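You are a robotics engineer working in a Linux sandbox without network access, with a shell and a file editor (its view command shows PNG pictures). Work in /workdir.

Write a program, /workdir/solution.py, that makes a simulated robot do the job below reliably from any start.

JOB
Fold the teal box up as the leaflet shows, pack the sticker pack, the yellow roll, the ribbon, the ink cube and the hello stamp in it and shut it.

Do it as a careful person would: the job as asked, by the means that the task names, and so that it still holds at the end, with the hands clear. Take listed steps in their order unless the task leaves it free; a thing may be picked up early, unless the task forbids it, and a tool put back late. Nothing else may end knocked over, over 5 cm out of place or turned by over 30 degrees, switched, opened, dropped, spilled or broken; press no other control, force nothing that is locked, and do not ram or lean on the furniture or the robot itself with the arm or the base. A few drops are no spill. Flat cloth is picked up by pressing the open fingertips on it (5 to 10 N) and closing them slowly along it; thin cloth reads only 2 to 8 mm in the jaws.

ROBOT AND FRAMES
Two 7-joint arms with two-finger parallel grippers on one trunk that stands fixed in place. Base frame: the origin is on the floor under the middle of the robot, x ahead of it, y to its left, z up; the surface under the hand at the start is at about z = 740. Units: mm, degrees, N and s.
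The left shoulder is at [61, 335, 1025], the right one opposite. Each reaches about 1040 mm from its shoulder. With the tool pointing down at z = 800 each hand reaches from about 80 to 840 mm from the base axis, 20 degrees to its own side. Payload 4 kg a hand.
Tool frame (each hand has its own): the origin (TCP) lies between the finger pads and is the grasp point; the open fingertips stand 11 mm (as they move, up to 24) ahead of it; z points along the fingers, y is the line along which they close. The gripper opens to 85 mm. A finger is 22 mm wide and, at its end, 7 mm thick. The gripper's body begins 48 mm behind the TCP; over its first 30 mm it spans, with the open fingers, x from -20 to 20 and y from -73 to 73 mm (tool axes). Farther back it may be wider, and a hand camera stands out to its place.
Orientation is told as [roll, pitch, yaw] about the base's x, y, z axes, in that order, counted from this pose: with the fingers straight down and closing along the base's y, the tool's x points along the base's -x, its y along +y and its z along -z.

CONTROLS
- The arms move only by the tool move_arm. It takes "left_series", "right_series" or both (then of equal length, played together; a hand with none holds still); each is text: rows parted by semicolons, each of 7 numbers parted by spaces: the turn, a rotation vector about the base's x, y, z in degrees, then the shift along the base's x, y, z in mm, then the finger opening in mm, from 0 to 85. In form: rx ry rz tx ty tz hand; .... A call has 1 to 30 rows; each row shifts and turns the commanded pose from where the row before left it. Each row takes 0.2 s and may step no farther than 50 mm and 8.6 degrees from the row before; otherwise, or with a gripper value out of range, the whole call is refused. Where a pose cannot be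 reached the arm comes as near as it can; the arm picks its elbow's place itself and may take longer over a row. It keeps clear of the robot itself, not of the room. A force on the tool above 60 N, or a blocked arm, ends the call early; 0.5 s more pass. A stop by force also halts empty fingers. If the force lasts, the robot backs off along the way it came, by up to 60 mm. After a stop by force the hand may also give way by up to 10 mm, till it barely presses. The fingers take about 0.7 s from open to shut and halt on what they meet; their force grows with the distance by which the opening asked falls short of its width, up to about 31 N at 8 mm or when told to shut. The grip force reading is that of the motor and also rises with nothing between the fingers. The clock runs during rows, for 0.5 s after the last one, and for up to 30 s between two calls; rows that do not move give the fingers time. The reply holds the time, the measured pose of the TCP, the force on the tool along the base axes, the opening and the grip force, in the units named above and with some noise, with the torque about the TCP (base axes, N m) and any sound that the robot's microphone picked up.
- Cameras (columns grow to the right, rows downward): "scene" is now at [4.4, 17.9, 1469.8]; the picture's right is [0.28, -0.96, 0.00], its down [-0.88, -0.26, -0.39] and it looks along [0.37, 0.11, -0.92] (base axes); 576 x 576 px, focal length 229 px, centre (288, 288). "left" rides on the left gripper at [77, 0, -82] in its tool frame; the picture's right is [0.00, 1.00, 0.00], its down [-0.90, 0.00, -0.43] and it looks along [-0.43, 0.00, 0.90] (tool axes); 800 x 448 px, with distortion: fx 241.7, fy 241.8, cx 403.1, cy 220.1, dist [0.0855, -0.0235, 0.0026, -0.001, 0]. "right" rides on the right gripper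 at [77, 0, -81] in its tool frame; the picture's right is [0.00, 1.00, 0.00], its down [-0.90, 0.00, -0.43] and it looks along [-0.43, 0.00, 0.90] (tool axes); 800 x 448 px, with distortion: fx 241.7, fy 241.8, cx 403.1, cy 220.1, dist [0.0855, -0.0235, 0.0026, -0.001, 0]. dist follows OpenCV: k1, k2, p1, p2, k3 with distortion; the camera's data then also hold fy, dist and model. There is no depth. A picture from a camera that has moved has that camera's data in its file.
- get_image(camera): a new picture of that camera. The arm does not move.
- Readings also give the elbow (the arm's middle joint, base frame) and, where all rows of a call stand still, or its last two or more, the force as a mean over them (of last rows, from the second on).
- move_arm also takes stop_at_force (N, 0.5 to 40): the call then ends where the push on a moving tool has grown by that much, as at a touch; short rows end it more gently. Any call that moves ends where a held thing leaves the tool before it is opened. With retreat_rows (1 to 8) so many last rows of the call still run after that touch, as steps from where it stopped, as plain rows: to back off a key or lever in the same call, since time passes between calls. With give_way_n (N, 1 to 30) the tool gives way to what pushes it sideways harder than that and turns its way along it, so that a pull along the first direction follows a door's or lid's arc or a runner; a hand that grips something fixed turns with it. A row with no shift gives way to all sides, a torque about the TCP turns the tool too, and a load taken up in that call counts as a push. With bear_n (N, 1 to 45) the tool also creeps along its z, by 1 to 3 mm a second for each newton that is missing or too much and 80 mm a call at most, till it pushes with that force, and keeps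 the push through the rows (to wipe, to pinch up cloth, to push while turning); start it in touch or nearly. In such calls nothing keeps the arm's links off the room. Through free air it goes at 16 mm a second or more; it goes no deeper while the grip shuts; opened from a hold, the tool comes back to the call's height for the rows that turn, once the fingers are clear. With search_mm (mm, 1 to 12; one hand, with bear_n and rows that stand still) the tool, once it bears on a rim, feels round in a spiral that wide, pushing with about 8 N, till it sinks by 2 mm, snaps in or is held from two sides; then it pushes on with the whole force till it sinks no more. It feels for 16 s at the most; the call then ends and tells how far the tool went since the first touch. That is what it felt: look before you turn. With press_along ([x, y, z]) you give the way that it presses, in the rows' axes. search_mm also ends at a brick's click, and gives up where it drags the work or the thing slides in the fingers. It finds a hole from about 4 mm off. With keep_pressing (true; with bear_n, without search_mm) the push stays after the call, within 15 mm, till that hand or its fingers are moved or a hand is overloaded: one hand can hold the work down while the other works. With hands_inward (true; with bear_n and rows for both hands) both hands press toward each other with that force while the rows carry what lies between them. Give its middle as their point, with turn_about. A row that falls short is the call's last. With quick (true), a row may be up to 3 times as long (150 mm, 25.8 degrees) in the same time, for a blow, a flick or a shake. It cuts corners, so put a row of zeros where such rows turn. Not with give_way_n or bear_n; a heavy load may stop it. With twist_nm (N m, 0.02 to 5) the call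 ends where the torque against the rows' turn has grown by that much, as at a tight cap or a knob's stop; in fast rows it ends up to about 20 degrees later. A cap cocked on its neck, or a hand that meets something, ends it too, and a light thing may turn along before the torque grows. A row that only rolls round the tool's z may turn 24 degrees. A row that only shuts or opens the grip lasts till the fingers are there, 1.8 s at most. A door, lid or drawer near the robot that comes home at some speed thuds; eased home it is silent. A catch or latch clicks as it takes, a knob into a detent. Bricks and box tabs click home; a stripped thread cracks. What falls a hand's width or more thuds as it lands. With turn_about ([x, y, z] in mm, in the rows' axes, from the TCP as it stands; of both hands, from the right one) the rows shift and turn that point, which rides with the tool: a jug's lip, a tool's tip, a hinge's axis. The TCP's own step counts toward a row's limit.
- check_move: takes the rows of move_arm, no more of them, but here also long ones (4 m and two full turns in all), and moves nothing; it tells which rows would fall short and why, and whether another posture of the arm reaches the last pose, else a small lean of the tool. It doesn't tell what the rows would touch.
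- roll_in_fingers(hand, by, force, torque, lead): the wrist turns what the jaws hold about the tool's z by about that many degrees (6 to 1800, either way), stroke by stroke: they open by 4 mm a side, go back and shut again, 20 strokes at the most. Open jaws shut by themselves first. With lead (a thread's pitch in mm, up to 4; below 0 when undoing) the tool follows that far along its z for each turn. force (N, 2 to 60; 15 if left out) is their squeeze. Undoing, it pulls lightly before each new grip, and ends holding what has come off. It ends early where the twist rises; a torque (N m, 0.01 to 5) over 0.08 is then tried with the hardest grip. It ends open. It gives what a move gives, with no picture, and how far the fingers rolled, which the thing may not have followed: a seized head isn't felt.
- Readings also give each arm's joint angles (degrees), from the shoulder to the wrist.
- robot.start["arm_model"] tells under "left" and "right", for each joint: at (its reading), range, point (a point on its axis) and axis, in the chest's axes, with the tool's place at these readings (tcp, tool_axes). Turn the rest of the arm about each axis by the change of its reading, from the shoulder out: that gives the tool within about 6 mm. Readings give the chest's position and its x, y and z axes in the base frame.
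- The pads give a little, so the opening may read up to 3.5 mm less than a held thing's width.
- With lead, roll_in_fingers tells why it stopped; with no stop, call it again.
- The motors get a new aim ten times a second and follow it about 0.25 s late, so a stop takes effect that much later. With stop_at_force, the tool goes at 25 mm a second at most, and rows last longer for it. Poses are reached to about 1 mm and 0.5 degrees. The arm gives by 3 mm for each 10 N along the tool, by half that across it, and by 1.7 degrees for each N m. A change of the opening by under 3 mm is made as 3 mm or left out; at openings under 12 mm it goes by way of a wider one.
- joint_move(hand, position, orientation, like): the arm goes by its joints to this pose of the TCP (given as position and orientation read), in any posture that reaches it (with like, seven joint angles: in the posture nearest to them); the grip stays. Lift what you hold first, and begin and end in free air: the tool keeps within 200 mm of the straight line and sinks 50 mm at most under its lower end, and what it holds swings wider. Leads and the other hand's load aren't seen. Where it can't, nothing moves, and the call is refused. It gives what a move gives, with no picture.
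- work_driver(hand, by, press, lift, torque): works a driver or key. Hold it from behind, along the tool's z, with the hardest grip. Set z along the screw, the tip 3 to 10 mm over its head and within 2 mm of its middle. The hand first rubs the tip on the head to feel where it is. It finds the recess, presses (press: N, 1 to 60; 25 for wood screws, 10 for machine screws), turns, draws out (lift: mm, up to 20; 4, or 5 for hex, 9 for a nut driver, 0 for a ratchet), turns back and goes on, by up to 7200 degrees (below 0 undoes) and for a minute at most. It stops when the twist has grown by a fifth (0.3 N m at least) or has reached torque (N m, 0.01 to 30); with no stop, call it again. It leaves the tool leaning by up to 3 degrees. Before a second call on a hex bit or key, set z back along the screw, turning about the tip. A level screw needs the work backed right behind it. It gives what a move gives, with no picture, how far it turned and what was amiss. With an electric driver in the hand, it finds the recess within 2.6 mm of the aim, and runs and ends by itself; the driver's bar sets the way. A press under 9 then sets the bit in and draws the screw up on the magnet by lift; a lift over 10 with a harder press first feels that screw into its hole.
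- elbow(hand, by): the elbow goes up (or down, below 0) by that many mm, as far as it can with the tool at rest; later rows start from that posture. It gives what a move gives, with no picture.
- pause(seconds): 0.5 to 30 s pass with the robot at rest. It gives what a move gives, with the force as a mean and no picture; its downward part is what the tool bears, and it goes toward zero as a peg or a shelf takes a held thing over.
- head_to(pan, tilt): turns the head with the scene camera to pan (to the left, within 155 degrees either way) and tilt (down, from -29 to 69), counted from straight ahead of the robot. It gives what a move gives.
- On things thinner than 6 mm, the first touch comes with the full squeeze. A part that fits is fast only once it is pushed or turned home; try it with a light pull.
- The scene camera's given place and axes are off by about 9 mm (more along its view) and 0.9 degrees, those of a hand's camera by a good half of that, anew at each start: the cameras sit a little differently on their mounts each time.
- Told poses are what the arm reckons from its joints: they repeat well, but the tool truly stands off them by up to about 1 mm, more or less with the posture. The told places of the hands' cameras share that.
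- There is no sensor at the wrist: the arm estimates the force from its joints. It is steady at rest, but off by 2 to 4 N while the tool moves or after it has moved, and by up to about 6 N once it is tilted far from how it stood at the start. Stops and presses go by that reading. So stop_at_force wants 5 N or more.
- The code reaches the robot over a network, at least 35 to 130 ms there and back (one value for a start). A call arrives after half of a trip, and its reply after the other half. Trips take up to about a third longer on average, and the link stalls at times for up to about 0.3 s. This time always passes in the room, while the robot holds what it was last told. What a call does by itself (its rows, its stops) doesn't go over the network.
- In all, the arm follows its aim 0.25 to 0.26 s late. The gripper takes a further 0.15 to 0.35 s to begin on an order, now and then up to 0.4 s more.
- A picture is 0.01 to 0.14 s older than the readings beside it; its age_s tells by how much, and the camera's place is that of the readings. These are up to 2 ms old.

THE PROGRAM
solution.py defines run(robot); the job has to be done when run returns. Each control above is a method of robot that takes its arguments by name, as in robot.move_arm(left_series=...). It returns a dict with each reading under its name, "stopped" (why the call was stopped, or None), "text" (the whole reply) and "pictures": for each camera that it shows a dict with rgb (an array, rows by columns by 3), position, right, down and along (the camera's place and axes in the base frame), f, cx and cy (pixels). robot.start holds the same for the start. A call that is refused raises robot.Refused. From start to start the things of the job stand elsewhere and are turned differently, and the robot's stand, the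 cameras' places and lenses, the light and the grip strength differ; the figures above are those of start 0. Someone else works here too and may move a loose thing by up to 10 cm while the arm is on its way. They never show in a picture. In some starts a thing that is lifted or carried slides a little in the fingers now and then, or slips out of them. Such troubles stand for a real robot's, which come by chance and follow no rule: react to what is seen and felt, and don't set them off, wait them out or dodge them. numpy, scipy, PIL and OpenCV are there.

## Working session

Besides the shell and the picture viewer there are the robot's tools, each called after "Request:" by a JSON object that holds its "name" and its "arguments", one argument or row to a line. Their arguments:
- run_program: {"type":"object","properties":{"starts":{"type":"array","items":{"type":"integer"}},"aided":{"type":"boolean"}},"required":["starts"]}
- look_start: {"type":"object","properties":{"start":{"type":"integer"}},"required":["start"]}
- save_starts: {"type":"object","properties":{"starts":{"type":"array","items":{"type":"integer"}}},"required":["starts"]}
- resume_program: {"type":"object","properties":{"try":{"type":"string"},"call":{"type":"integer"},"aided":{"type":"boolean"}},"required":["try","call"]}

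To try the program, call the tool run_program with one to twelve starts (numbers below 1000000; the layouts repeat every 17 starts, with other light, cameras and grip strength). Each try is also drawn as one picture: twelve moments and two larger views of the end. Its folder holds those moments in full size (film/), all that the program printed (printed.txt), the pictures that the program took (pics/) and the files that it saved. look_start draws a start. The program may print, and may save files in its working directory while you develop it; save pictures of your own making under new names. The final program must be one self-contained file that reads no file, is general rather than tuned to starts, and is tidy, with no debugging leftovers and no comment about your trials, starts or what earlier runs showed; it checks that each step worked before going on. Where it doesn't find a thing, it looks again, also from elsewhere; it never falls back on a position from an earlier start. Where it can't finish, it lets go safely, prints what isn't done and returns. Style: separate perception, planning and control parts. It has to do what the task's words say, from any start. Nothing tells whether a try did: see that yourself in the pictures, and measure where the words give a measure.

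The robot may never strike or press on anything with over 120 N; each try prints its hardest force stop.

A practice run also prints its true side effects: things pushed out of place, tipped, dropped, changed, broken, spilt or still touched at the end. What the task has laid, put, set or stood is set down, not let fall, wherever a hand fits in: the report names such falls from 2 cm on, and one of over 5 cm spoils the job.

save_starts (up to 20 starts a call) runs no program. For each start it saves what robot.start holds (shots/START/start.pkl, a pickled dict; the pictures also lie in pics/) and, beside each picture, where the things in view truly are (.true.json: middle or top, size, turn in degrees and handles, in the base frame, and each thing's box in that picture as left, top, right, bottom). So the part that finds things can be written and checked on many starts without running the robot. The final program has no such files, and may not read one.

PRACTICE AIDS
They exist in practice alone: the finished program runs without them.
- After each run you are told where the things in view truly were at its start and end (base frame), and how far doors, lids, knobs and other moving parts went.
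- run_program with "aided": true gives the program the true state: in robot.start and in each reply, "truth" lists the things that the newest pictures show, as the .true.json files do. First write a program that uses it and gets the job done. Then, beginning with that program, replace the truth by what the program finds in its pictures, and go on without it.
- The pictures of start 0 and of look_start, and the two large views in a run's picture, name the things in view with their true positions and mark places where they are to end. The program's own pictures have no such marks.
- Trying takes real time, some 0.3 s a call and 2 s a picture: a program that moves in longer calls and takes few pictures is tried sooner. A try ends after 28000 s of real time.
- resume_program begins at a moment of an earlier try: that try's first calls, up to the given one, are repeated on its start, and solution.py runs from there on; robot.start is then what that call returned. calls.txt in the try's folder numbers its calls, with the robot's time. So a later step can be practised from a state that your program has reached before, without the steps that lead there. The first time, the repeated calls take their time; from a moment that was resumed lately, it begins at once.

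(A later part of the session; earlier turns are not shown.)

View /workdir/pics/m.png

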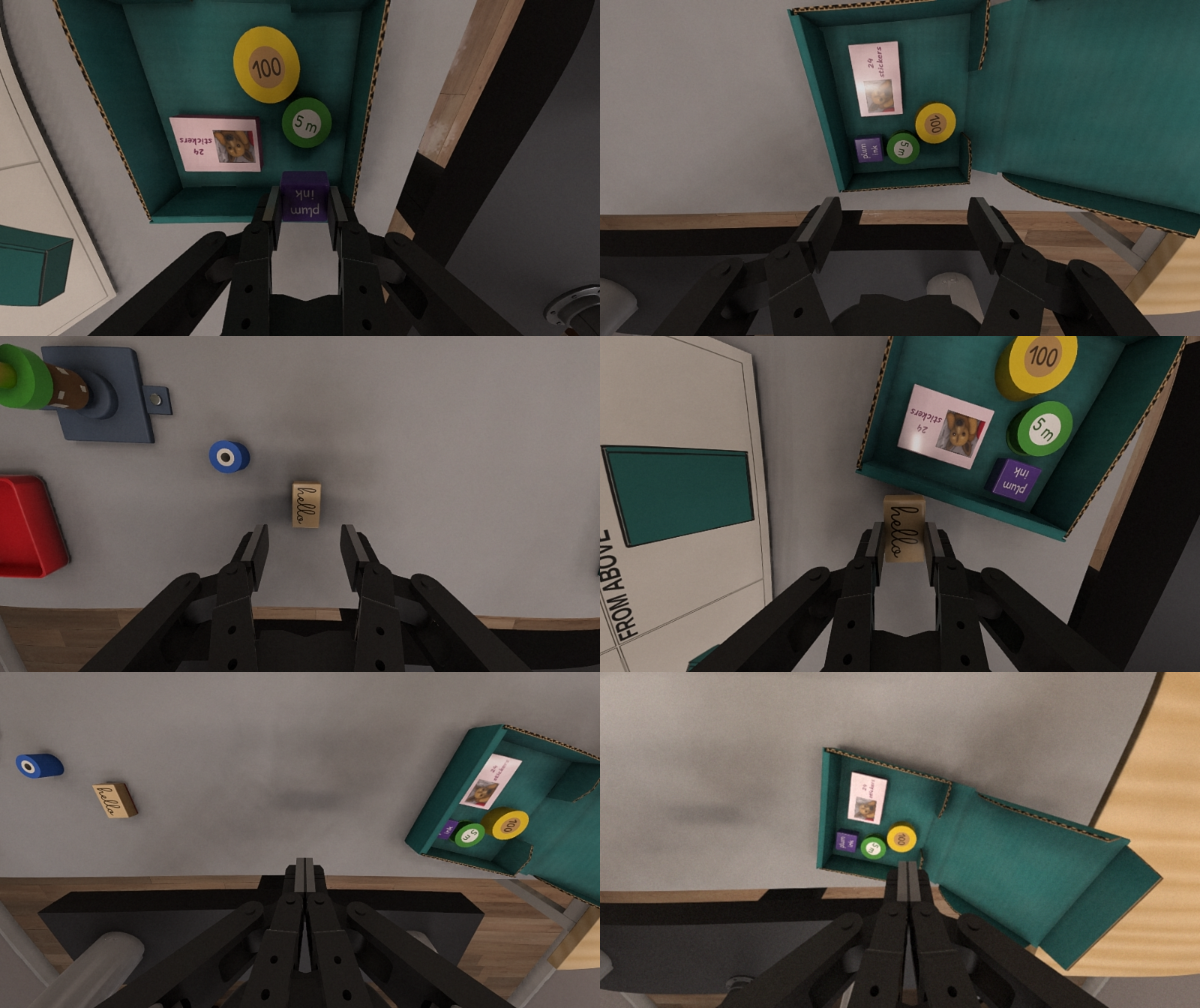

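```bash
cd /workdir; wc -l src/*.py; ls; ls runs 2>/dev/null | tail -5; cat mk.sh
```

```text
  142 src/p0_model.py
  568 src/p1_perception.py
  578 src/p2_planning.py
  799 src/p3_control.py
 2087 total
dev
l.sh
l2.sh
last.sh
lg.sh
mk.sh
mont.py
pics
runs
shots
solution.py
src
src_bak_0010
src_bak_1850
start0
sum.sh
080_start67
080_start68
080_start69
080_start70
080_start72
#!/bin/bash
# mk.sh [run|-] [call | sN (start of step N)] [stop-after|-] [experiment file]
cd /workdir; cat src/p*.py dev/hook.py $4 > solution.py
if [ -n "$1" ] && [ "$1" != - ]; then
python3 - "$1" "$2" <<'PY'
import sys, glob, pickle, os
d = sorted(glob.glob('/workdir/runs/%s*/' % sys.argv[1]))[-1]; k = sys.argv[2]
if os.path.exists(d+'states.pkl'):
    S = pickle.load(open(d+'states.pkl', 'rb'))
    st = next(s for n, s in sorted(S.items()) if s[1] == int(k[1:])) if k[0] == 's' else S[int(k)]
else:
    i, n, state, box, aims = pickle.load(open(d+'state%s.pkl' % k[1:], 'rb')); st = (n, i, dict(state, box=box, aims=aims))
pickle.dump(st, open('/workdir/dev/resume.pkl', 'wb')); print(d, 'call', st[0], 'step', st[1])
PY
sed -i "s#^_RESUME = None#_RESUME = '/workdir/dev/resume.pkl'#" solution.py; fi
if [ -n "$3" ] && [ "$3" != - ]; then sed -i "s#^_STOP_AFTER = None#_STOP_AFTER = $3#" solution.py; fi
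python3 -c "import solution"
```

```bash
cd /workdir; cat src/p3_control.py | head -620
```

```text
# ======================================================================================
# Control
# ======================================================================================

class Arms:
    """Moves the two hands through poses that are given in the frame of `box`."""

    def __init__(self, robot):
        self.robot, self.reading = robot, robot.start
        self.box = Box(0, 0, 0)
        self.aims, self.clicks = {}, 0

    def joints(self, hand):
        return self.reading[hand + '_joint angles']

    def take_over(self, hand, position):
        """Brings an arm into its usual posture there, if need be, and reads how far its wrist is wound."""
        joints = self.joints(hand)
        if min(joints[1], joints[5]) < 0 or max(abs(joints[0]), abs(joints[4])) > 100:
            try:
                self.reading = self.robot.joint_move(hand=hand, position=list(position), orientation=[0, 0, 0],
                                                     like=[0, 25, 0, 90, 0, 75, -150 * SIGNS[hand]])
            except self.robot.Refused as refusal:
                print(f'the {hand} arm keeps its posture: {refusal}')
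        position = vec(*self.reading[hand + '_position'])
        yaw = arm_to(hand, position, (0, 0, 0))[1] + SIGNS[hand] * (170 - self.joints(hand)[6])
        self.aims[hand] = Pose(position, vec(yaw, 0, 0), min(85.0, self.width(hand)))
        self.take_measured(hand)

    def keep_posture(self, hand):
        """If the wrist has flipped over, rolls it off its end, lifts the hand and brings the arm round."""
        if self.joints(hand)[5] < -50:
            aim = self.aim(hand)
            unwound = aim.attitude + vec(30 * SIGNS[hand] * np.sign(self.joints(hand)[6]), 0, 0)
            self.go(hand, Pose(attitude=unwound), above(Pose(aim.position), 260))
            self.take_over(hand, PARKING[hand])

    def width(self, hand):
        return self.reading[hand + '_width']

    def force(self, hand):
        return vec(*self.reading[hand + '_ft_force']) @ about_z(self.box.yaw)

    def aim(self, hand):
        aim = self.aims[hand]
        return Pose(self.box.from_base(aim.position), turned(aim.attitude, -self.box.yaw))

    def take_measured(self, hand):
        axes = Rotation.from_euler('xyz', self.reading[hand + '_orientation'], degrees=True).as_matrix()
        self.aims[hand] = self.aims[hand]._replace(
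            position=vec(*self.reading[hand + '_position']),
            attitude=attitude_of(axes @ POINTING_DOWN, self.aims[hand].attitude[0]))

    def _rows(self, hand, poses, step):
        rows, last = [], self.aims[hand]
        for pose in poses:
            position = last.position if pose.position is None else self.box.to_base(pose.position)
            attitude = last.attitude if pose.attitude is None else turned(vec(*pose.attitude), self.box.yaw)
            width = last.width if pose.width is None else float(np.clip(pose.width, 0, 85))
            count = math.ceil(max(1, np.linalg.norm(position - last.position) / step,
                                  np.linalg.norm(attitude - last.attitude) / 7.5))
            rows += [Pose(p, a, width) for p, a in zip(np.linspace(last.position, position, count + 1)[1:],
                                                       np.linspace(last.attitude, attitude, count + 1)[1:])]
            last = rows[-1]
        return rows

    def _series(self, hand, rows):
        texts = []
        for row in rows:
            last = self.aims[hand]
            share = 1 / max(1, math.dist(row.position, last.position) / 48, math.dist(row.attitude, last.attitude) / 8)
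            self.aims[hand] = row = row._replace(position=last.position + share * (row.position - last.position),
                                                 attitude=last.attitude + share * (row.attitude - last.attitude))
            turn = Rotation.from_matrix(tool_axes(row.attitude) @ tool_axes(last.attitude).T).as_rotvec(degrees=True)
            texts.append(' '.join(f'{value:.3f}' for value in (*turn, *(row.position - last.position), row.width)))
        return ';'.join(texts)

    def move(self, paths, step=45, carrying=False, **options):
        """Plays the hands' paths together.  Returns whether a touch ended it, if one was asked for."""
        rows = {hand: self._rows(hand, paths.get(hand, ()), step) for hand in HANDS}
        count = max(map(len, rows.values()))
        for hand in HANDS:
            rows[hand] += (rows[hand][-1:] or [self.aims[hand]]) * (count - len(rows[hand]))
        done = 0
        while done < count:
            before = dict(self.aims)
            series = {hand + '_series': self._series(hand, rows[hand][done:done + 30]) for hand in HANDS}
            try:
                self.reading = self.robot.move_arm(**series, **options)
            except self.robot.Refused as refusal:
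                self.aims = before
                raise Setback(f'a move was refused: {refusal}')
            self.clicks += self.reading['text'].partition('heard:')[2].partition('\n')[0].count('click')
            stop = self.reading['stopped'] or ''
            short = 'out of reach' in self.reading['text']
            if not stop and not short:
                done += 30
                continue
            row = re.search(r'row (\d+)', stop or self.reading['text'])
            done += int(row.group(1)) if row else 1
            misses = []
            for hand in HANDS:
                self.aims[hand] = aim = rows[hand][min(done, count) - 1]
                if stop or f'{hand} hand out of reach' in self.reading['text']:
                    self.take_measured(hand)
                misses.append(math.dist(aim.position, self.aims[hand].position))
            if 'held thing left' in stop:
                if carrying:
                    raise Setback('it slipped out of the fingers')
                done -= 1
            elif short:
                if max(misses) > 25:
                    raise Setback('a pose was out of reach')
            elif 'stop_at_force' in options:
                return True
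            else:
                raise Setback(stop)
        return False

    def go(self, hand, *poses, **options):
        return self.move({hand: poses}, **options)

    def shift(self, hand, *shift, wait=0, **options):
        return self.go(hand, nudged(self.aim(hand), *shift), *[STILL] * wait, **options)

    def fly(self, paths, **options):
        """Moves through free air and makes up for it where a hand has strayed from its aim."""
        self.move(paths, **options)
        again = {hand: [self.aim(hand), STILL] for hand in paths
                 if math.dist(self.aims[hand].position, self.reading[hand + '_position']) > 3}
        for hand in again:
            self.take_measured(hand)
        self.move(again, **options)

    def settle(self, hand, *poses, **options):
        """Ends in free air and takes up the small lag of the arm there."""
        self.go(hand, *poses, STILL, STILL, **options)
        self.aims[hand] = self.aims[hand]._replace(position=vec(*self.reading[hand + '_position']))

    def press(self, hand, force):
        """From just above the card, presses straight down on it, as far as the arm may be bent."""
        free, depth = self.force(hand), 13
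        self.shift(hand, 0, 0, -depth, wait=2, step=4)
        for _ in range(4):
            felt = self.force(hand) - free
            aside = np.where(np.abs(felt[:2]) > 4, felt[:2], 0)
            deeper = min(np.clip((force - felt[2]) / 2, -3, 9), 30 - depth)
            if deeper < 1.5 and not aside.any():
                break
            depth += deeper
            self.shift(hand, *np.clip(aside / 2, -5, 5), -deeper, wait=2, step=4)
        if (self.force(hand) - free)[2] < force / 3:
            raise Setback('the card is not held down')


class Job:
    """The steps of the job.  Each is looked at afterwards and tried again if it did not work."""

    TRIES = 4
    FOLD_TRIES = 6

    def __init__(self, robot):
        self.robot, self.arms = robot, Arms(robot)
        self.mounts, self.settled, self.things = {}, {}, {}
        self.lifted, self.fallen = set(), set()
        self.table = self.clutter = self.hold = self.load = self.slide = None

    @property
    def box(self):
        return self.arms.box

    @box.setter
    def box(self, box):
        self.arms.box = box

    # ---- looking ---------------------------------------------------------------------

    def view(self, camera):
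        return View(camera, self.robot.get_image(camera=camera)['pictures'][camera], self.mounts.get(camera))

    def scene_views(self):
        """The scene from the head as it is, then turned to other sides."""
        yield self.view('scene')
        for pan, tilt in ((0, 62), (-25, 60), (25, 60), (0, 62)):
            self.robot.head_to(pan=pan, tilt=tilt)
            yield self.view('scene')

    def lookout(self, v, z, yaw):
        """A pose over the box's middle line from which to look down, with a yaw in the base frame."""
        point = self.box.to_base((0, v, z))
        point[0] = max(330, min(point[0], foot_near(self.table, -1000, 1000) - 125))
        return Pose(self.box.from_base(point), (yaw - self.box.yaw, 0, 0), 0)

    def survey(self):
        """Finds the blank, calibrates the cameras on it and maps the table."""
        for hand in HANDS:
            self.arms.take_over(hand, self.robot.start[hand + '_position'])
        for scene in self.scene_views():
            box = search_box(scene, Box(450, -200, 0), range(-180, 180, 12))
            if box is None:
                continue
            self.box = search_box(scene, box, box.yaw + np.arange(-8, 9, 2))
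            self.table = find_table(scene, self.box)
            if abs(self.box.yaw) > 60 or self.box.y > 50:
                raise Failure('the blank lies where the arms cannot work on it')
            views = [scene]
            for left_yaw, right_yaw, z in ((250, -90, 140), (180, -180, 100), (90, -265, 160)):
                self.arms.move({LEFT: [self.lookout(150, z, left_yaw), STILL],
                                RIGHT: [self.lookout(-170, z, right_yaw), STILL]})
                views += [self.view(hand) for hand in HANDS]
            box, mounts = calibrate(views, self.box)
            if min(agreement([view], box) for view in views) > 0.3:
                self.box, self.mounts = box, mounts
                self.table = find_table(scene, box)
                self.notice(scene)
                self.clutter = find_clutter(scene, box, self.table, self.things.values())
                return
            self.stand_aside()
        raise Failure('the blank was not found')

    def measure(self, cameras=HANDS, choices=()):
        views = [self.view(camera) for camera in cameras]
        box = measure_box(views, self.box, choices)
        if agreement(views, box) < 0.33:
            raise Setback('the box is not where it was')
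        self.box = box.folded(self.settled)
        return views

    def find_box_again(self, choices):
        """Looks at the box from above and, if it has moved far, seeks it with the head."""
        scenes, height = self.scene_views(), headroom(self.box, choices)
        while True:
            self.travel({LEFT: self.lookout(150, height, 180), RIGHT: self.lookout(-170, height, -180)}, height)
            try:
                return self.measure(choices=choices)
            except Setback:
                self.stand_aside()
                scene = next(scenes, None)
                if scene is None:
                    raise Failure('the box was lost from sight')
                self.box = seek_box(scene, self.box, choices) or self.box

    # ---- moving about ----------------------------------------------------------------

    def let_go(self):
        if self.hold:
            hand, self.hold = self.hold.hand, None
            self.arms.go(hand, above(self.arms.aim(hand), 36), step=8)

    def flight(self, start, *poses):
        """The path through these poses that keeps over the box and whatever stands about."""
        obstacles = self.box.from_base(np.vstack([box_points(self.box)[::2], self.clutter]))
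        path = []
        for pose in poses:
            pose = pose._replace(attitude=start.attitude if pose.attitude is None else vec(*pose.attitude))
            path += overflight(start, pose, obstacles) + [pose]
            start = pose
        return [pose for pose, following in zip(path, path[1:]) if following.position[2] != pose.position[2]
                or not np.allclose(following.position, pose.position)] + [path[-1], STILL]

    def travel(self, targets, height):
        """Lifts the hands and takes them above their target poses."""
        if self.hold and self.hold.hand in targets:
            self.let_go()
        lifts = {hand: above(self.arms.aim(hand), min(height, 130)) for hand in targets
                 if self.arms.aim(hand).position[2] < min(height, 130) - 1}
        self.arms.move({hand: [pose] for hand, pose in lifts.items()})
        for hand in targets:
            self.arms.keep_posture(hand)
        self.arms.fly({hand: self.flight(self.arms.aim(hand), above(pose, height)) for hand, pose in targets.items()})

    def reach_over(self, hand, pose, height):
        """Takes a hand above a pose, by way of the room in front of the leaflets."""
        start, end = self.arms.aim(hand), above(pose, height)
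        if np.abs(np.r_[start.position[:2] - end.position[:2], start.attitude - end.attitude]).max() < 20:
            path = [end, STILL]
        else:
            start = above(start, max(start.position[2], 105))
            detour = [way_out(pose, self.box, self.table) for pose in (start, end)]
            path = [start, *self.flight(start, *detour, end)]
        self.arms.fly({hand: path})

    def stand_aside(self, hands=HANDS):
        """Takes hands up and out of the head's view of the table."""
        for hand in hands:
            pose = Pose(self.box.from_base(PARKING[hand]), vec(SIGNS[hand] * 180 - self.box.yaw, 0, 0))
            if np.linalg.norm(pose.position - self.arms.aim(hand).position) > 10:
                self.reach_over(hand, pose, pose.position[2])

    def achieve(self, what, done, act, choices=()):
        """Acts until the box is seen to be as it should."""
        for attempt in range(self.FOLD_TRIES):
            if done():
                return
            try:
                act(min(attempt, 3))
                self.measure(choices=choices)
            except Setback as setback:
                print(f'{what}: {setback}')
                self.recover(choices)
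        if not done():
            raise Failure(f'{what} did not work')

    def recover(self, choices=()):
        for _ in range(self.TRIES):
            try:
                self.release(headroom(self.box, choices))
                return self.find_box_again(choices)
            except Setback as setback:
                print(f'drawing back: {setback}')
        raise Failure('the hands cannot draw back')
< truncated lines 314-317 >
... self.put_back()
        arms = self.arms
        for hand in sorted(HANDS, key=lambda hand: arms.aims[hand].width == 0 and arms.width(hand) < 1.5):
            if arms.width(hand) > arms.aims[hand].width + 1.5:
                arms.go(hand, *[Pose(width=arms.width(hand) + 28)] * 4)
            if arms.aim(hand).position[2] < height - 1:
                arms.go(hand, above(arms.aim(hand), height), step=15)
        self.hold = None

    def hold_down(self, hold):
        self.arms.go(hold.hand, above(hold.pose, 50))
        self.arms.settle(hold.hand, nudged(hold.pose, 0, 0, 3), step=12)
        self.hold = hold
        self.arms.press(hold.hand, 36)

    def get_set(self, hand, start, hold, height=105):
        """One hand above `start` and the other holding the card down, on a fresh look at the box."""
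        for _ in range(self.TRIES):
            self.bring_back()
            box = self.box
            self.travel({hand: start, **({} if self.hold is hold else {hold.hand: hold.pose})}, height)
            if self.hold is hold:
                return
            self.measure()
            if box.distance_to(self.box) < 10:
                box = self.box
                self.hold_down(hold)
                self.measure([hand])
                if box.distance_to(self.box) < 10:
                    return
                self.let_go()
        raise Setback('the box does not stay in place')

    # ---- folding ---------------------------------------------------------------------

    def crack(self, fold, force):
        """Prises a flat panel up until its crease gives."""
        arms, hand, helper = self.arms, fold.hand, other(fold.hand)
        arms.go(hand, above(fold.ready(), 50))
        arms.settle(hand, fold.ready(), step=15)
        free, depth = arms.force(hand), 14
        arms.go(hand, fold.pushing(-7), fold.pushing(4), step=4)
        arms.move({hand: [fold.pushing(depth), STILL, STILL], helper: [nudged(arms.aim(helper), *(8 * fold.out))]}, step=3)
        missing = force - (arms.force(hand) - free) @ fold.out
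        if missing > 1.5:
            depth += min(7, missing / 1.1)
            arms.go(hand, fold.pushing(depth), STILL, step=3)
        up, down = fold.prising(depth)
        arms.go(hand, *up, step=3)
        arms.move({hand: down, helper: [nudged(arms.aim(helper), *(-8 * fold.out))]}, step=4)

    def fold_flat(self, fold, hold, height=105):
        def act(attempt):
            self.get_set(fold.hand, fold.ready(), hold, height)
            if self.box.angle(fold.name) < 6:
                self.crack(fold, 19 + 3 * attempt)
            else:
                self.arms.settle(fold.hand, above(fold.ready(), 50), fold.ready(), step=15)
            top = fold.sweep + 2 * attempt * (self.box.angle(fold.name) > 30)
            self.arms.go(fold.hand, *fold.lifting(), step=5)
            self.arms.go(fold.hand, *fold.sweeping(top), *[STILL] * (15 if top > 120 else 2))
            self.arms.go(fold.hand, *fold.leaving(top), step=14)

        self.achieve(f'folding the {fold.name}', lambda: self.box.angle(fold.name) >= fold.least, act, fold.choices())

    def fold_ear(self, ear, hold):
        def act(attempt):
            self.get_set(ear.hand, ear.ready(), hold)
            top = ear.sweep + 3 * attempt
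            self.arms.settle(ear.hand, ear.ready(), step=25)
            self.arms.go(ear.hand, *ear.sweeping(top), *[STILL] * 15)
            self.arms.go(ear.hand, *ear.leaving(top))

        self.achieve(f'folding the {ear.name}', lambda: self.box.angle(ear.name) >= ear.least, act,
                     ear.choices(self.box))

    def slide_box(self, goal, hand, grip):
        """Pinches a standing wall and slides the box over the table."""
        def act(_):
            if self.hold is None or self.hold.hand == hand:
                self.travel({hand: grip, other(hand): self.lookout(-SIGNS[hand] * 170, 0, -SIGNS[hand] * 180)}, 105)
            self.arms.settle(hand, above(grip, 100))
            self.arms.go(hand, grip, step=20)
            self.arms.go(hand, *[Pose(width=0)] * 4)
            if not 1.2 < self.arms.width(hand) < 14:
                raise Setback('the wall is not between the fingers')
            watch = Pose(vec(0, -SIGNS[hand] * 170, 0), self.arms.aim(other(hand)).attitude * vec(1, 0, 0))
            self.travel({other(hand): watch}, 150)
            obstacles = np.vstack([leaflet_points(self.table)[::18], self.clutter,
                                   *map(thing_points, self.things.values())])
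            for place in sliding_path(self.box, self.box.moved(*goal[:3]), grip.position, obstacles):
                self.box = place
                self.arms.move({hand: [grip._replace(width=None), STILL], other(hand): [above(watch, 150)]}, step=15)
            self.arms.go(hand, *[Pose(width=grip.width)] * 3, above(grip, 105), step=25)

        self.slide = goal, hand, grip
        self.achieve('sliding the box', lambda: self.box.distance_to(goal) < 12, act)

    def bring_back(self):
        """Slides the box back if it has been pushed far from where it was last slid to."""
        if self.slide and not self.box.on_lid and self.box.distance_to(self.slide[0]) > 60:
            self.let_go()
            self.slide_box(*self.slide)

    def fold_sides(self):
        """Raises one side, slides the blank by it to where there is room, raises the other."""
        first = first_side(self.box, self.table)
        self.fold_flat(*SIDES[first])
        fold = SIDES[first][0]
        grip = tips_at(fold.hinge + 2 * fold.out + 20 * fold.away + vec(0, 0, 15), (fold.yaw, *(10 * fold.away[:2])), 45)
        self.slide_box(work_place(self.box, self.table, self.things.values(), ROOM_TO_FOLD), fold.hand, grip)
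        self.fold_flat(*SIDES['near' if first == 'far' else 'far'])

    def fold_ears(self):
        for ear, hold in EARS:
            self.fold_ear(ear, hold)
            if ear.name not in LOCKED_TRAY:
                self.settled[ear.name] = min(self.box.angle(ear.name), 88)

    def front_bend(self):
        return sum(map(self.box.angle, FRONT_WALL))

    def curl_front(self):
        """Makes the crease under the front wall give, and one of those above it."""
        def curled():
            return self.box.angle('front') > 20 and self.front_bend() - self.box.angle('front') > 42

        def act(attempt):
            front, bend = self.box.angle('front'), self.front_bend()
            start, first, second, back = bending_path(front, bend) if front > 20 else \
                raising_path() if bend > 40 else curling_path()
            self.get_set(LEFT, start, HOLD_BACK, 125)
            if bend < 10:
                self.crack(FRONT_EDGE, 19 + 3 * attempt)
            else:
                self.arms.settle(LEFT, start, step=15)
            self.arms.go(LEFT, *first, step=5)
            self.arms.go(LEFT, *second, *[STILL] * 6, step=8)
            self.arms.go(LEFT, *back, above(back[-1], 125), step=12)

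        self.achieve('raising the front wall', curled, act, front_choices())

    def roll_front(self):
        """Rolls the inner wall over the ears and works its tabs into their slots."""
        doubled = []

        def act(_):
            arms, clicks = self.arms, self.arms.clicks + 2
            start, over, down = rolling_path()
            self.curl_front()
            self.get_set(LEFT, start, HOLD_BACK, 125)
            arms.settle(LEFT, start, step=20)
            free = arms.force(LEFT)
            arms.go(LEFT, *over, STILL, STILL, step=6)
            for pose in down:
                arms.go(LEFT, pose, *[STILL] * 3, step=5)
                if (arms.force(LEFT) - free)[2] > 27:
                    raise Setback('the inner wall is caught on its way down')
            doubled.append(self.rock_tabs_home())
            if doubled[-1] and arms.clicks < clicks:
                self.press_tabs_home(clicks)
            arms.go(LEFT, *[Pose(width=45)] * 4, above(arms.aim(LEFT), 110), step=20)
            arms.shift(LEFT, 0, 60, 20, wait=1)

        self.achieve('locking the front wall', lambda: any(doubled) and self.front_bend() > 250, act,
                     front_choices() + [LOCKED_TRAY])

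    def rock_tabs_home(self):
        """Shears the pinched inner wall up while its tabs drag on the floor, then down to the slots.

        Returns whether the inner wall has come to lie against the outer one.
        """
        arms = self.arms
        for _ in range(2 * self.TRIES):
            arms.go(LEFT, *rocking_path(*[0] * 5), step=5)
            if arms.width(LEFT) > 11.5:
                arms.go(LEFT, *rocking_path(7, 14, 20, 20, 12, 6, 0, 0, 0), step=5)
            if not 5 < arms.width(LEFT) < 28:
                raise Setback('the doubled wall is not between the fingers')
            if arms.width(LEFT) < 11.5:
                arms.go(LEFT, *rocking_path(-6, -12, -22, -22, -22, -12, -6, 0, 0), step=5)
                arms.go(LEFT, *[Pose(width=16)] * 4)
                return True
            arms.go(LEFT, *[Pose(width=arms.width(LEFT) + 7)] * 4)
        return False

    def press_tabs_home(self, clicks):
        """One hand presses on the rim while the other squeezes and eases the wall, till it clicks."""
        arms = self.arms
        arms.go(LEFT, *[Pose(width=0)] * 5)
        self.travel({RIGHT: RIM_PRESSER}, 105)
        arms.settle(RIGHT, nudged(RIM_PRESSER, 0, 0, 6), step=20)
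        free = arms.force(RIGHT)
        arms.go(RIGHT, nudged(RIM_PRESSER, 0, 0, -7), STILL, STILL, step=3)
        for force in (25, 25, 28, 28, 32, 32, 20):
            arms.shift(RIGHT, 0, 0, np.clip(((arms.force(RIGHT) - free)[2] - force) / 2, -6, 6), wait=1, step=3)
            arms.go(LEFT, *[Pose(width=13.5)] * 4)
            if arms.clicks >= clicks:
                break
            arms.go(LEFT, *[Pose(width=0)] * 6)
        arms.go(RIGHT, nudged(RIM_PRESSER, 0, 0, 12), step=6)
        self.travel({RIGHT: HOLD_BACK.pose}, 105)
        if arms.clicks < clicks:
            self.hold_down(HOLD_BACK)

    def fold_front(self):
        self.roll_front()
        self.box = self.box.folded(LOCKED_TRAY)._replace(rigid=tuple(LOCKED_TRAY))

    def crease_back(self):
        """Creases the back wall by tipping the tray up over it, which leaves the lid lying flat."""
        goal = work_place(self.box, self.table, self.things.values(), ROOM_TO_TIP)
        if abs(goal.y - self.box.y) > 14 or abs(goal.x - self.box.x) > 20 or abs(self.box.yaw) > 5:
            self.slide_box(goal, LEFT, tips_at((0, 77.5, 22), (0, 0, 0), 35))

        def act(_):
            tilt = int(self.box.angle('back'))
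            self.get_set(LEFT, tray_lifter(tilt, -9), HOLD_BACK_WALL, 105 + 2 * tilt)
            self.arms.settle(LEFT, tray_lifter(tilt, -9), step=25)
            self.arms.go(LEFT, *[tray_lifter(a, 7) for a in (tilt, *range(tilt + 4, 30, 4))], STILL, STILL, step=6)
            self.arms.go(LEFT, *[tray_lifter(a, 6) for a in range(34, 96, 6)], *[STILL] * 20)
            self.arms.go(LEFT, *[tray_lifter(a, 4) for a in range(86, 55, -6)], tray_lifter(52, 0), tray_lifter(50, -30))

        self.box = self.box._replace(on_lid=True)
        self.achieve('creasing the back wall', lambda: self.box.angle('back') > 28, act,
                     [{'back': angle} for angle in np.arange(0, 61, 1.5)])

    def fold_lid(self):
        self.travel({RIGHT: LID_FOLDS[0].ready()}, 130)
        for fold in LID_FOLDS:
            self.fold_flat(fold, HOLD_LID)

    def lower_tray(self):
        def act(_):
            tilt = self.box.angle('back')
            self.travel({LEFT: on_rim(tilt + 6), RIGHT: Pose(vec(0, -290, 0), (-180, 0, 0), 0)}, 210)
            self.measure()
            self.arms.settle(LEFT, on_rim(tilt + 6), step=25)
            self.arms.go(LEFT, *map(on_rim, np.linspace(tilt, 0, 9)), on_rim(0, 4), STILL, STILL, step=8)
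            self.arms.go(LEFT, on_rim(0, -15), step=6)
            self.arms.go(LEFT, above(on_rim(0), 130))
            self.box = self.box._replace(on_lid=False)

        self.achieve('lowering the tray', lambda: not self.box.on_lid, act)

    # ---- packing ---------------------------------------------------------------------

    def notice(self, view, around=None):
        """Takes note of the things that a view shows and returns their names.

        The head sees less sharply than the hands, so it only tells where a thing has moved.
        """
        seen = find_things(view, self.table, self.box, around, self.fallen)
        missed = [known for name, known in self.things.items() if name not in seen]
        for name, thing in list(seen.items()):
            if name in self.things and math.dist(thing[1:3], self.things[name][1:3]) < 12:
                if view.camera != 'scene':
                    self.things[name] = thing
            elif in_tray(thing[1:4], self.box) and name not in self.lifted or is_part_of(thing, missed):
                del seen[name]
            else:
                self.things[name] = thing
        return seen.keys()

    def plan(self, name):
        thing = self.things[name]
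        others = [known for known in self.things.values() if known is not thing]
        obstacles = np.vstack([leaflet_points(self.table), box_points(self.box), self.clutter,
                               *map(thing_points, others)])
        packed = {known.name: in_box_frame(known, self.box) for known in others if in_tray(known[1:4], self.box)}
        queue = [thing] + [Thing(later, 0, 0, 0, 0) for later in SLOTS if later not in (name, *packed)]
        for slot in free_slots(queue, packed.values()):
            transfer = plan_transfer(thing, slot, self.box, obstacles)
            if transfer:
                return transfer
        return None

    def look_in(self, hand=LEFT):
        """Looks straight down into the tray."""
        self.stand_aside([other(hand)])
        yaw = 180 * SIGNS[hand] - self.box.yaw
        self.reach_over(hand, Pose(vec(-45, 0, 0), vec(yaw, 0, 0), 85), 150)
        view, = self.measure([hand])
        return self.notice(view, self.box[:2])

    def seek(self, name):
        """Looks for a thing in the tray, then all over the table."""
        self.things.pop(name, None)
        if name in self.look_in():
            return
        self.stand_aside()
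        if not any(name in self.notice(scene) for scene in self.scene_views()):
            for y in (0, 200, 400):
                point = vec(max(380, self.table.near + 120), y, TABLE_TOP)
                self.reach_over(LEFT, Pose(self.box.from_base(point), vec(170 - self.box.yaw, 0, 0), 85), 230)
                if name in self.notice(self.view(LEFT)):
                    return
            raise Setback('it is not to be seen')

    def home_in(self, name):
        """Brings a hand over the thing, till a close look shows it where the hand expects it."""
        for _ in range(self.TRIES):
            if name not in self.things:
                self.seek(name)
```

```bash
cd /workdir; sed -n 310,320p src/p3_control.py; echo ......; sed -n 616,800p src/p3_control.py
```

```text
                return self.find_box_again(choices)
            except Setback as setback:
                print(f'drawing back: {setback}')
        raise Failure('the hands cannot draw back')

    def release(self, height):
        """Opens a hand that pinches something and lifts it, then the one that holds the card down."""
        self.put_back()
        arms = self.arms
        for hand in sorted(HANDS, key=lambda hand: arms.aims[hand].width == 0 and arms.width(hand) < 1.5):
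            if arms.width(hand) > arms.aims[hand].width + 1.5:
......
    def home_in(self, name):
        """Brings a hand over the thing, till a close look shows it where the hand expects it."""
        for _ in range(self.TRIES):
            if name not in self.things:
                self.seek(name)
            known, transfer = self.things[name], self.plan(name)
            if transfer is None:
                del self.things[name]
                raise Setback('there is no room to take it')
            self.stand_aside([other(transfer.hand)])
            self.reach_over(transfer.hand, transfer.grasp, 105)
            if name not in self.notice(self.view(transfer.hand), known[1:3]):
                del self.things[name]
            elif math.dist(known[1:3], self.things[name][1:3]) < 12:
                closer = self.plan(name)
                if closer and closer.hand == transfer.hand:
                    return closer
        raise Setback('it was not found at close range')

    def pick(self, name, transfer):
        """Takes a thing; a fallen one may turn out to lie otherwise than it seemed."""
        arms, hand, thing = self.arms, transfer.hand, self.things[name]
        widths = [way.kind.width for way in (thing.postures() if name in self.fallen else [thing])]
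        self.reach_over(hand, transfer.grasp, 105)
        arms.settle(hand, nudged(transfer.grasp, 0, 0, 28), step=30)
        if arms.go(hand, transfer.grasp, step=10, stop_at_force=12):
            raise Setback('the fingers met something on their way down')
        arms.go(hand, *[Pose(width=min(widths) - 9)] * 5)
        width = min(widths, key=lambda width: abs(arms.width(hand) + 1 - width))
        if abs(arms.width(hand) + 1 - width) > 4:
            raise Setback('it is not between the fingers')
        self.lifted.add(name)
        self.load = transfer._replace(place=transfer.place._replace(width=transfer.place.width + width - thing.kind.width))

    def place(self):
        arms, transfer, hand = self.arms, self.load, self.load.hand
        path = carrying_path(transfer, self.box, self.table)
        arms.go(hand, path[0], step=15, carrying=True)
        arms.fly({hand: [*path[1:], STILL]}, step=35, carrying=True)
        box = self.box
        self.measure([hand])
        if box.distance_to(self.box) > 20:
            raise Setback('the box has moved')
        arms.settle(hand, path[-1], carrying=True)
        arms.go(hand, nudged(transfer.place, 0, 0, -2)._replace(width=None), step=10, stop_at_force=7, carrying=True)
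        if arms.aim(hand).position[2] > transfer.place.position[2] + 9:
            raise Setback('it does not go down to the floor')
        self.unload(transfer.place)

    def unload(self, pose):
        hand, self.load = self.load.hand, None
        self.arms.go(hand, *[Pose(width=pose.width)] * 4)
        self.arms.go(hand, above(self.arms.aim(hand), 90), step=20)

    def put_back(self):
        """Sets what a hand still holds down where it was taken from."""
        arms, load = self.arms, self.load
        if load and arms.width(load.hand) > arms.aims[load.hand].width + 3:
            grasp = load.grasp._replace(width=None)
            lifted = above(arms.aim(load.hand), max(85, arms.aim(load.hand).position[2]))
            arms.go(load.hand, lifted, way_out(lifted, self.box, self.table),
                    way_out(above(grasp, 85), self.box, self.table), above(grasp, 85), nudged(grasp, 0, 0, 20))
            arms.go(load.hand, grasp, step=10, stop_at_force=7)
            self.unload(load.grasp)
        self.load = None

    def is_packed(self, name):
        return name in self.things and is_packed(self.things[name], self.box)

    def pack(self, name):
        for _ in range(2 * self.TRIES):
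            if self.is_packed(name):
                return
            try:
                transfer = self.home_in(name)
                if not self.is_packed(name):
                    self.pick(name, transfer)
                    del self.things[name]
                    self.place()
                self.look_in(transfer.hand)
            except Setback as setback:
                print(f'packing the {name}: {setback}')
                if self.load:
                    self.fallen.add(name)
                self.recover()
                self.look_in()
        if not self.is_packed(name):
            raise Failure(f'the {name} could not be packed')

    # ---- shutting --------------------------------------------------------------------

    def swing_lid(self, start, path):
        """Raises the back wall and half shuts the lid, while the other hand keeps the tray down."""
        arms = self.arms
        arms.settle(LEFT, on_rim(0, -8), step=25)
        free = arms.force(LEFT)
        arms.go(LEFT, on_rim(0, 7), STILL, STILL, step=4)
        if (arms.force(LEFT) - free)[2] < 5:
            raise Setback('the front wall is not held down')
        arms.settle(RIGHT, start, step=25)
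        arms.go(RIGHT, *path, STILL, STILL, step=12)
        arms.go(LEFT, on_rim(0, -8), nudged(on_rim(0, -8), 0, 45, 0), step=12)

    def tuck_flap(self, lid):
        """Bends the flap in and keeps it so while the lid comes down, till it is behind the wall."""
        arms, bending = self.arms, max(70, lid)
        arms.move({RIGHT: [braced_pusher(a) for a in range(lid, bending + 1, 3)],
                   LEFT: [nudged(flap_pusher(bending, 55), 0, 30, 0)]}, step=12)
        arms.settle(LEFT)
        arms.go(LEFT, *[flap_pusher(bending, a) for a in range(50, 186 - bending, 5)], STILL, STILL, step=6)
        angles = range(bending + 2, 83, 2)
        arms.move({RIGHT: [braced_pusher(a) for a in angles] + [STILL] * 2,
                   LEFT: [flap_pusher(a, 185 - a) for a in angles]}, step=3)
        arms.shift(LEFT, 0, 25, 5, step=8)
        arms.shift(LEFT, 0, 70, 60)

    def press_lid(self):
        arms = self.arms
        arms.go(RIGHT, *[braced_pusher(a) for a in (84, 86, 88, 90)], braced_pusher(90, -2), *[STILL] * 10, step=3)
        arms.shift(RIGHT, 0, -4, 10, step=4)
        arms.shift(RIGHT, 0, -4, 25, wait=10, step=4)
        arms.shift(RIGHT, 0, -40, 175, wait=5, step=20)

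    def shut(self):
        def closing():
            return self.box.angle('back') + self.box.angle('lid')

        def is_shut():
            return self.box.angle('back') > 80 and closing() > 173

        def act(_):
            arms, lid = self.arms, max(55, int(closing()) - 90)
            if closing() < 145:
                start, path = lid_path(self.box.angle('back'), self.box.angle('lid'))
                self.travel({LEFT: on_rim(0), RIGHT: start}, 200)
                self.measure()
                self.swing_lid(start, path)
            else:
                self.travel({LEFT: nudged(on_rim(0), 0, 70, 0), RIGHT: braced_pusher(lid, 15)}, 200)
                self.measure()
                if is_shut():
                    return
                arms.settle(RIGHT, nudged(braced_pusher(lid, 15), 0, -8, 0), step=20)
                arms.go(RIGHT, braced_pusher(lid), step=4)
            if lid < 79:
                self.tuck_flap(lid)
            self.press_lid()
            self.box = self.box.folded({'back': 88, 'lid': 91, 'flap': 87})

        for name in SLOTS:
            self.pack(name)
        self.achieve('shutting the lid', is_shut, act, lid_choices())

    def give_up(self):
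        try:
            self.release(headroom(self.box, lid_choices()))
        except Setback as setback:
            print(f'drawing back: {setback}')

    # ---- the whole -------------------------------------------------------------------

    def steps(self):
        return [('finding the blank', self.survey),
                ('the sides', self.fold_sides),
                ('the ears', self.fold_ears),
                ('the front wall', self.fold_front),
                ('the back wall', self.crease_back),
                ('the wings and the flap', self.fold_lid),
                ('setting the tray down', self.lower_tray),
                *[(f'packing the {name}', lambda name=name: self.pack(name)) for name in SLOTS],
                ('shutting the box', self.shut)]


def run(robot):
    job = Job(robot)
    steps = job.steps()
    for index, (_, step) in enumerate(steps):
        try:
            step()
        except (Failure, Setback) as problem:
            print(f'Stopped, since {problem}. Not done: ' + ', '.join(name for name, _ in steps[index:]) + '.')
            job.give_up()
            return
    print('The box is folded, packed and shut.')
```

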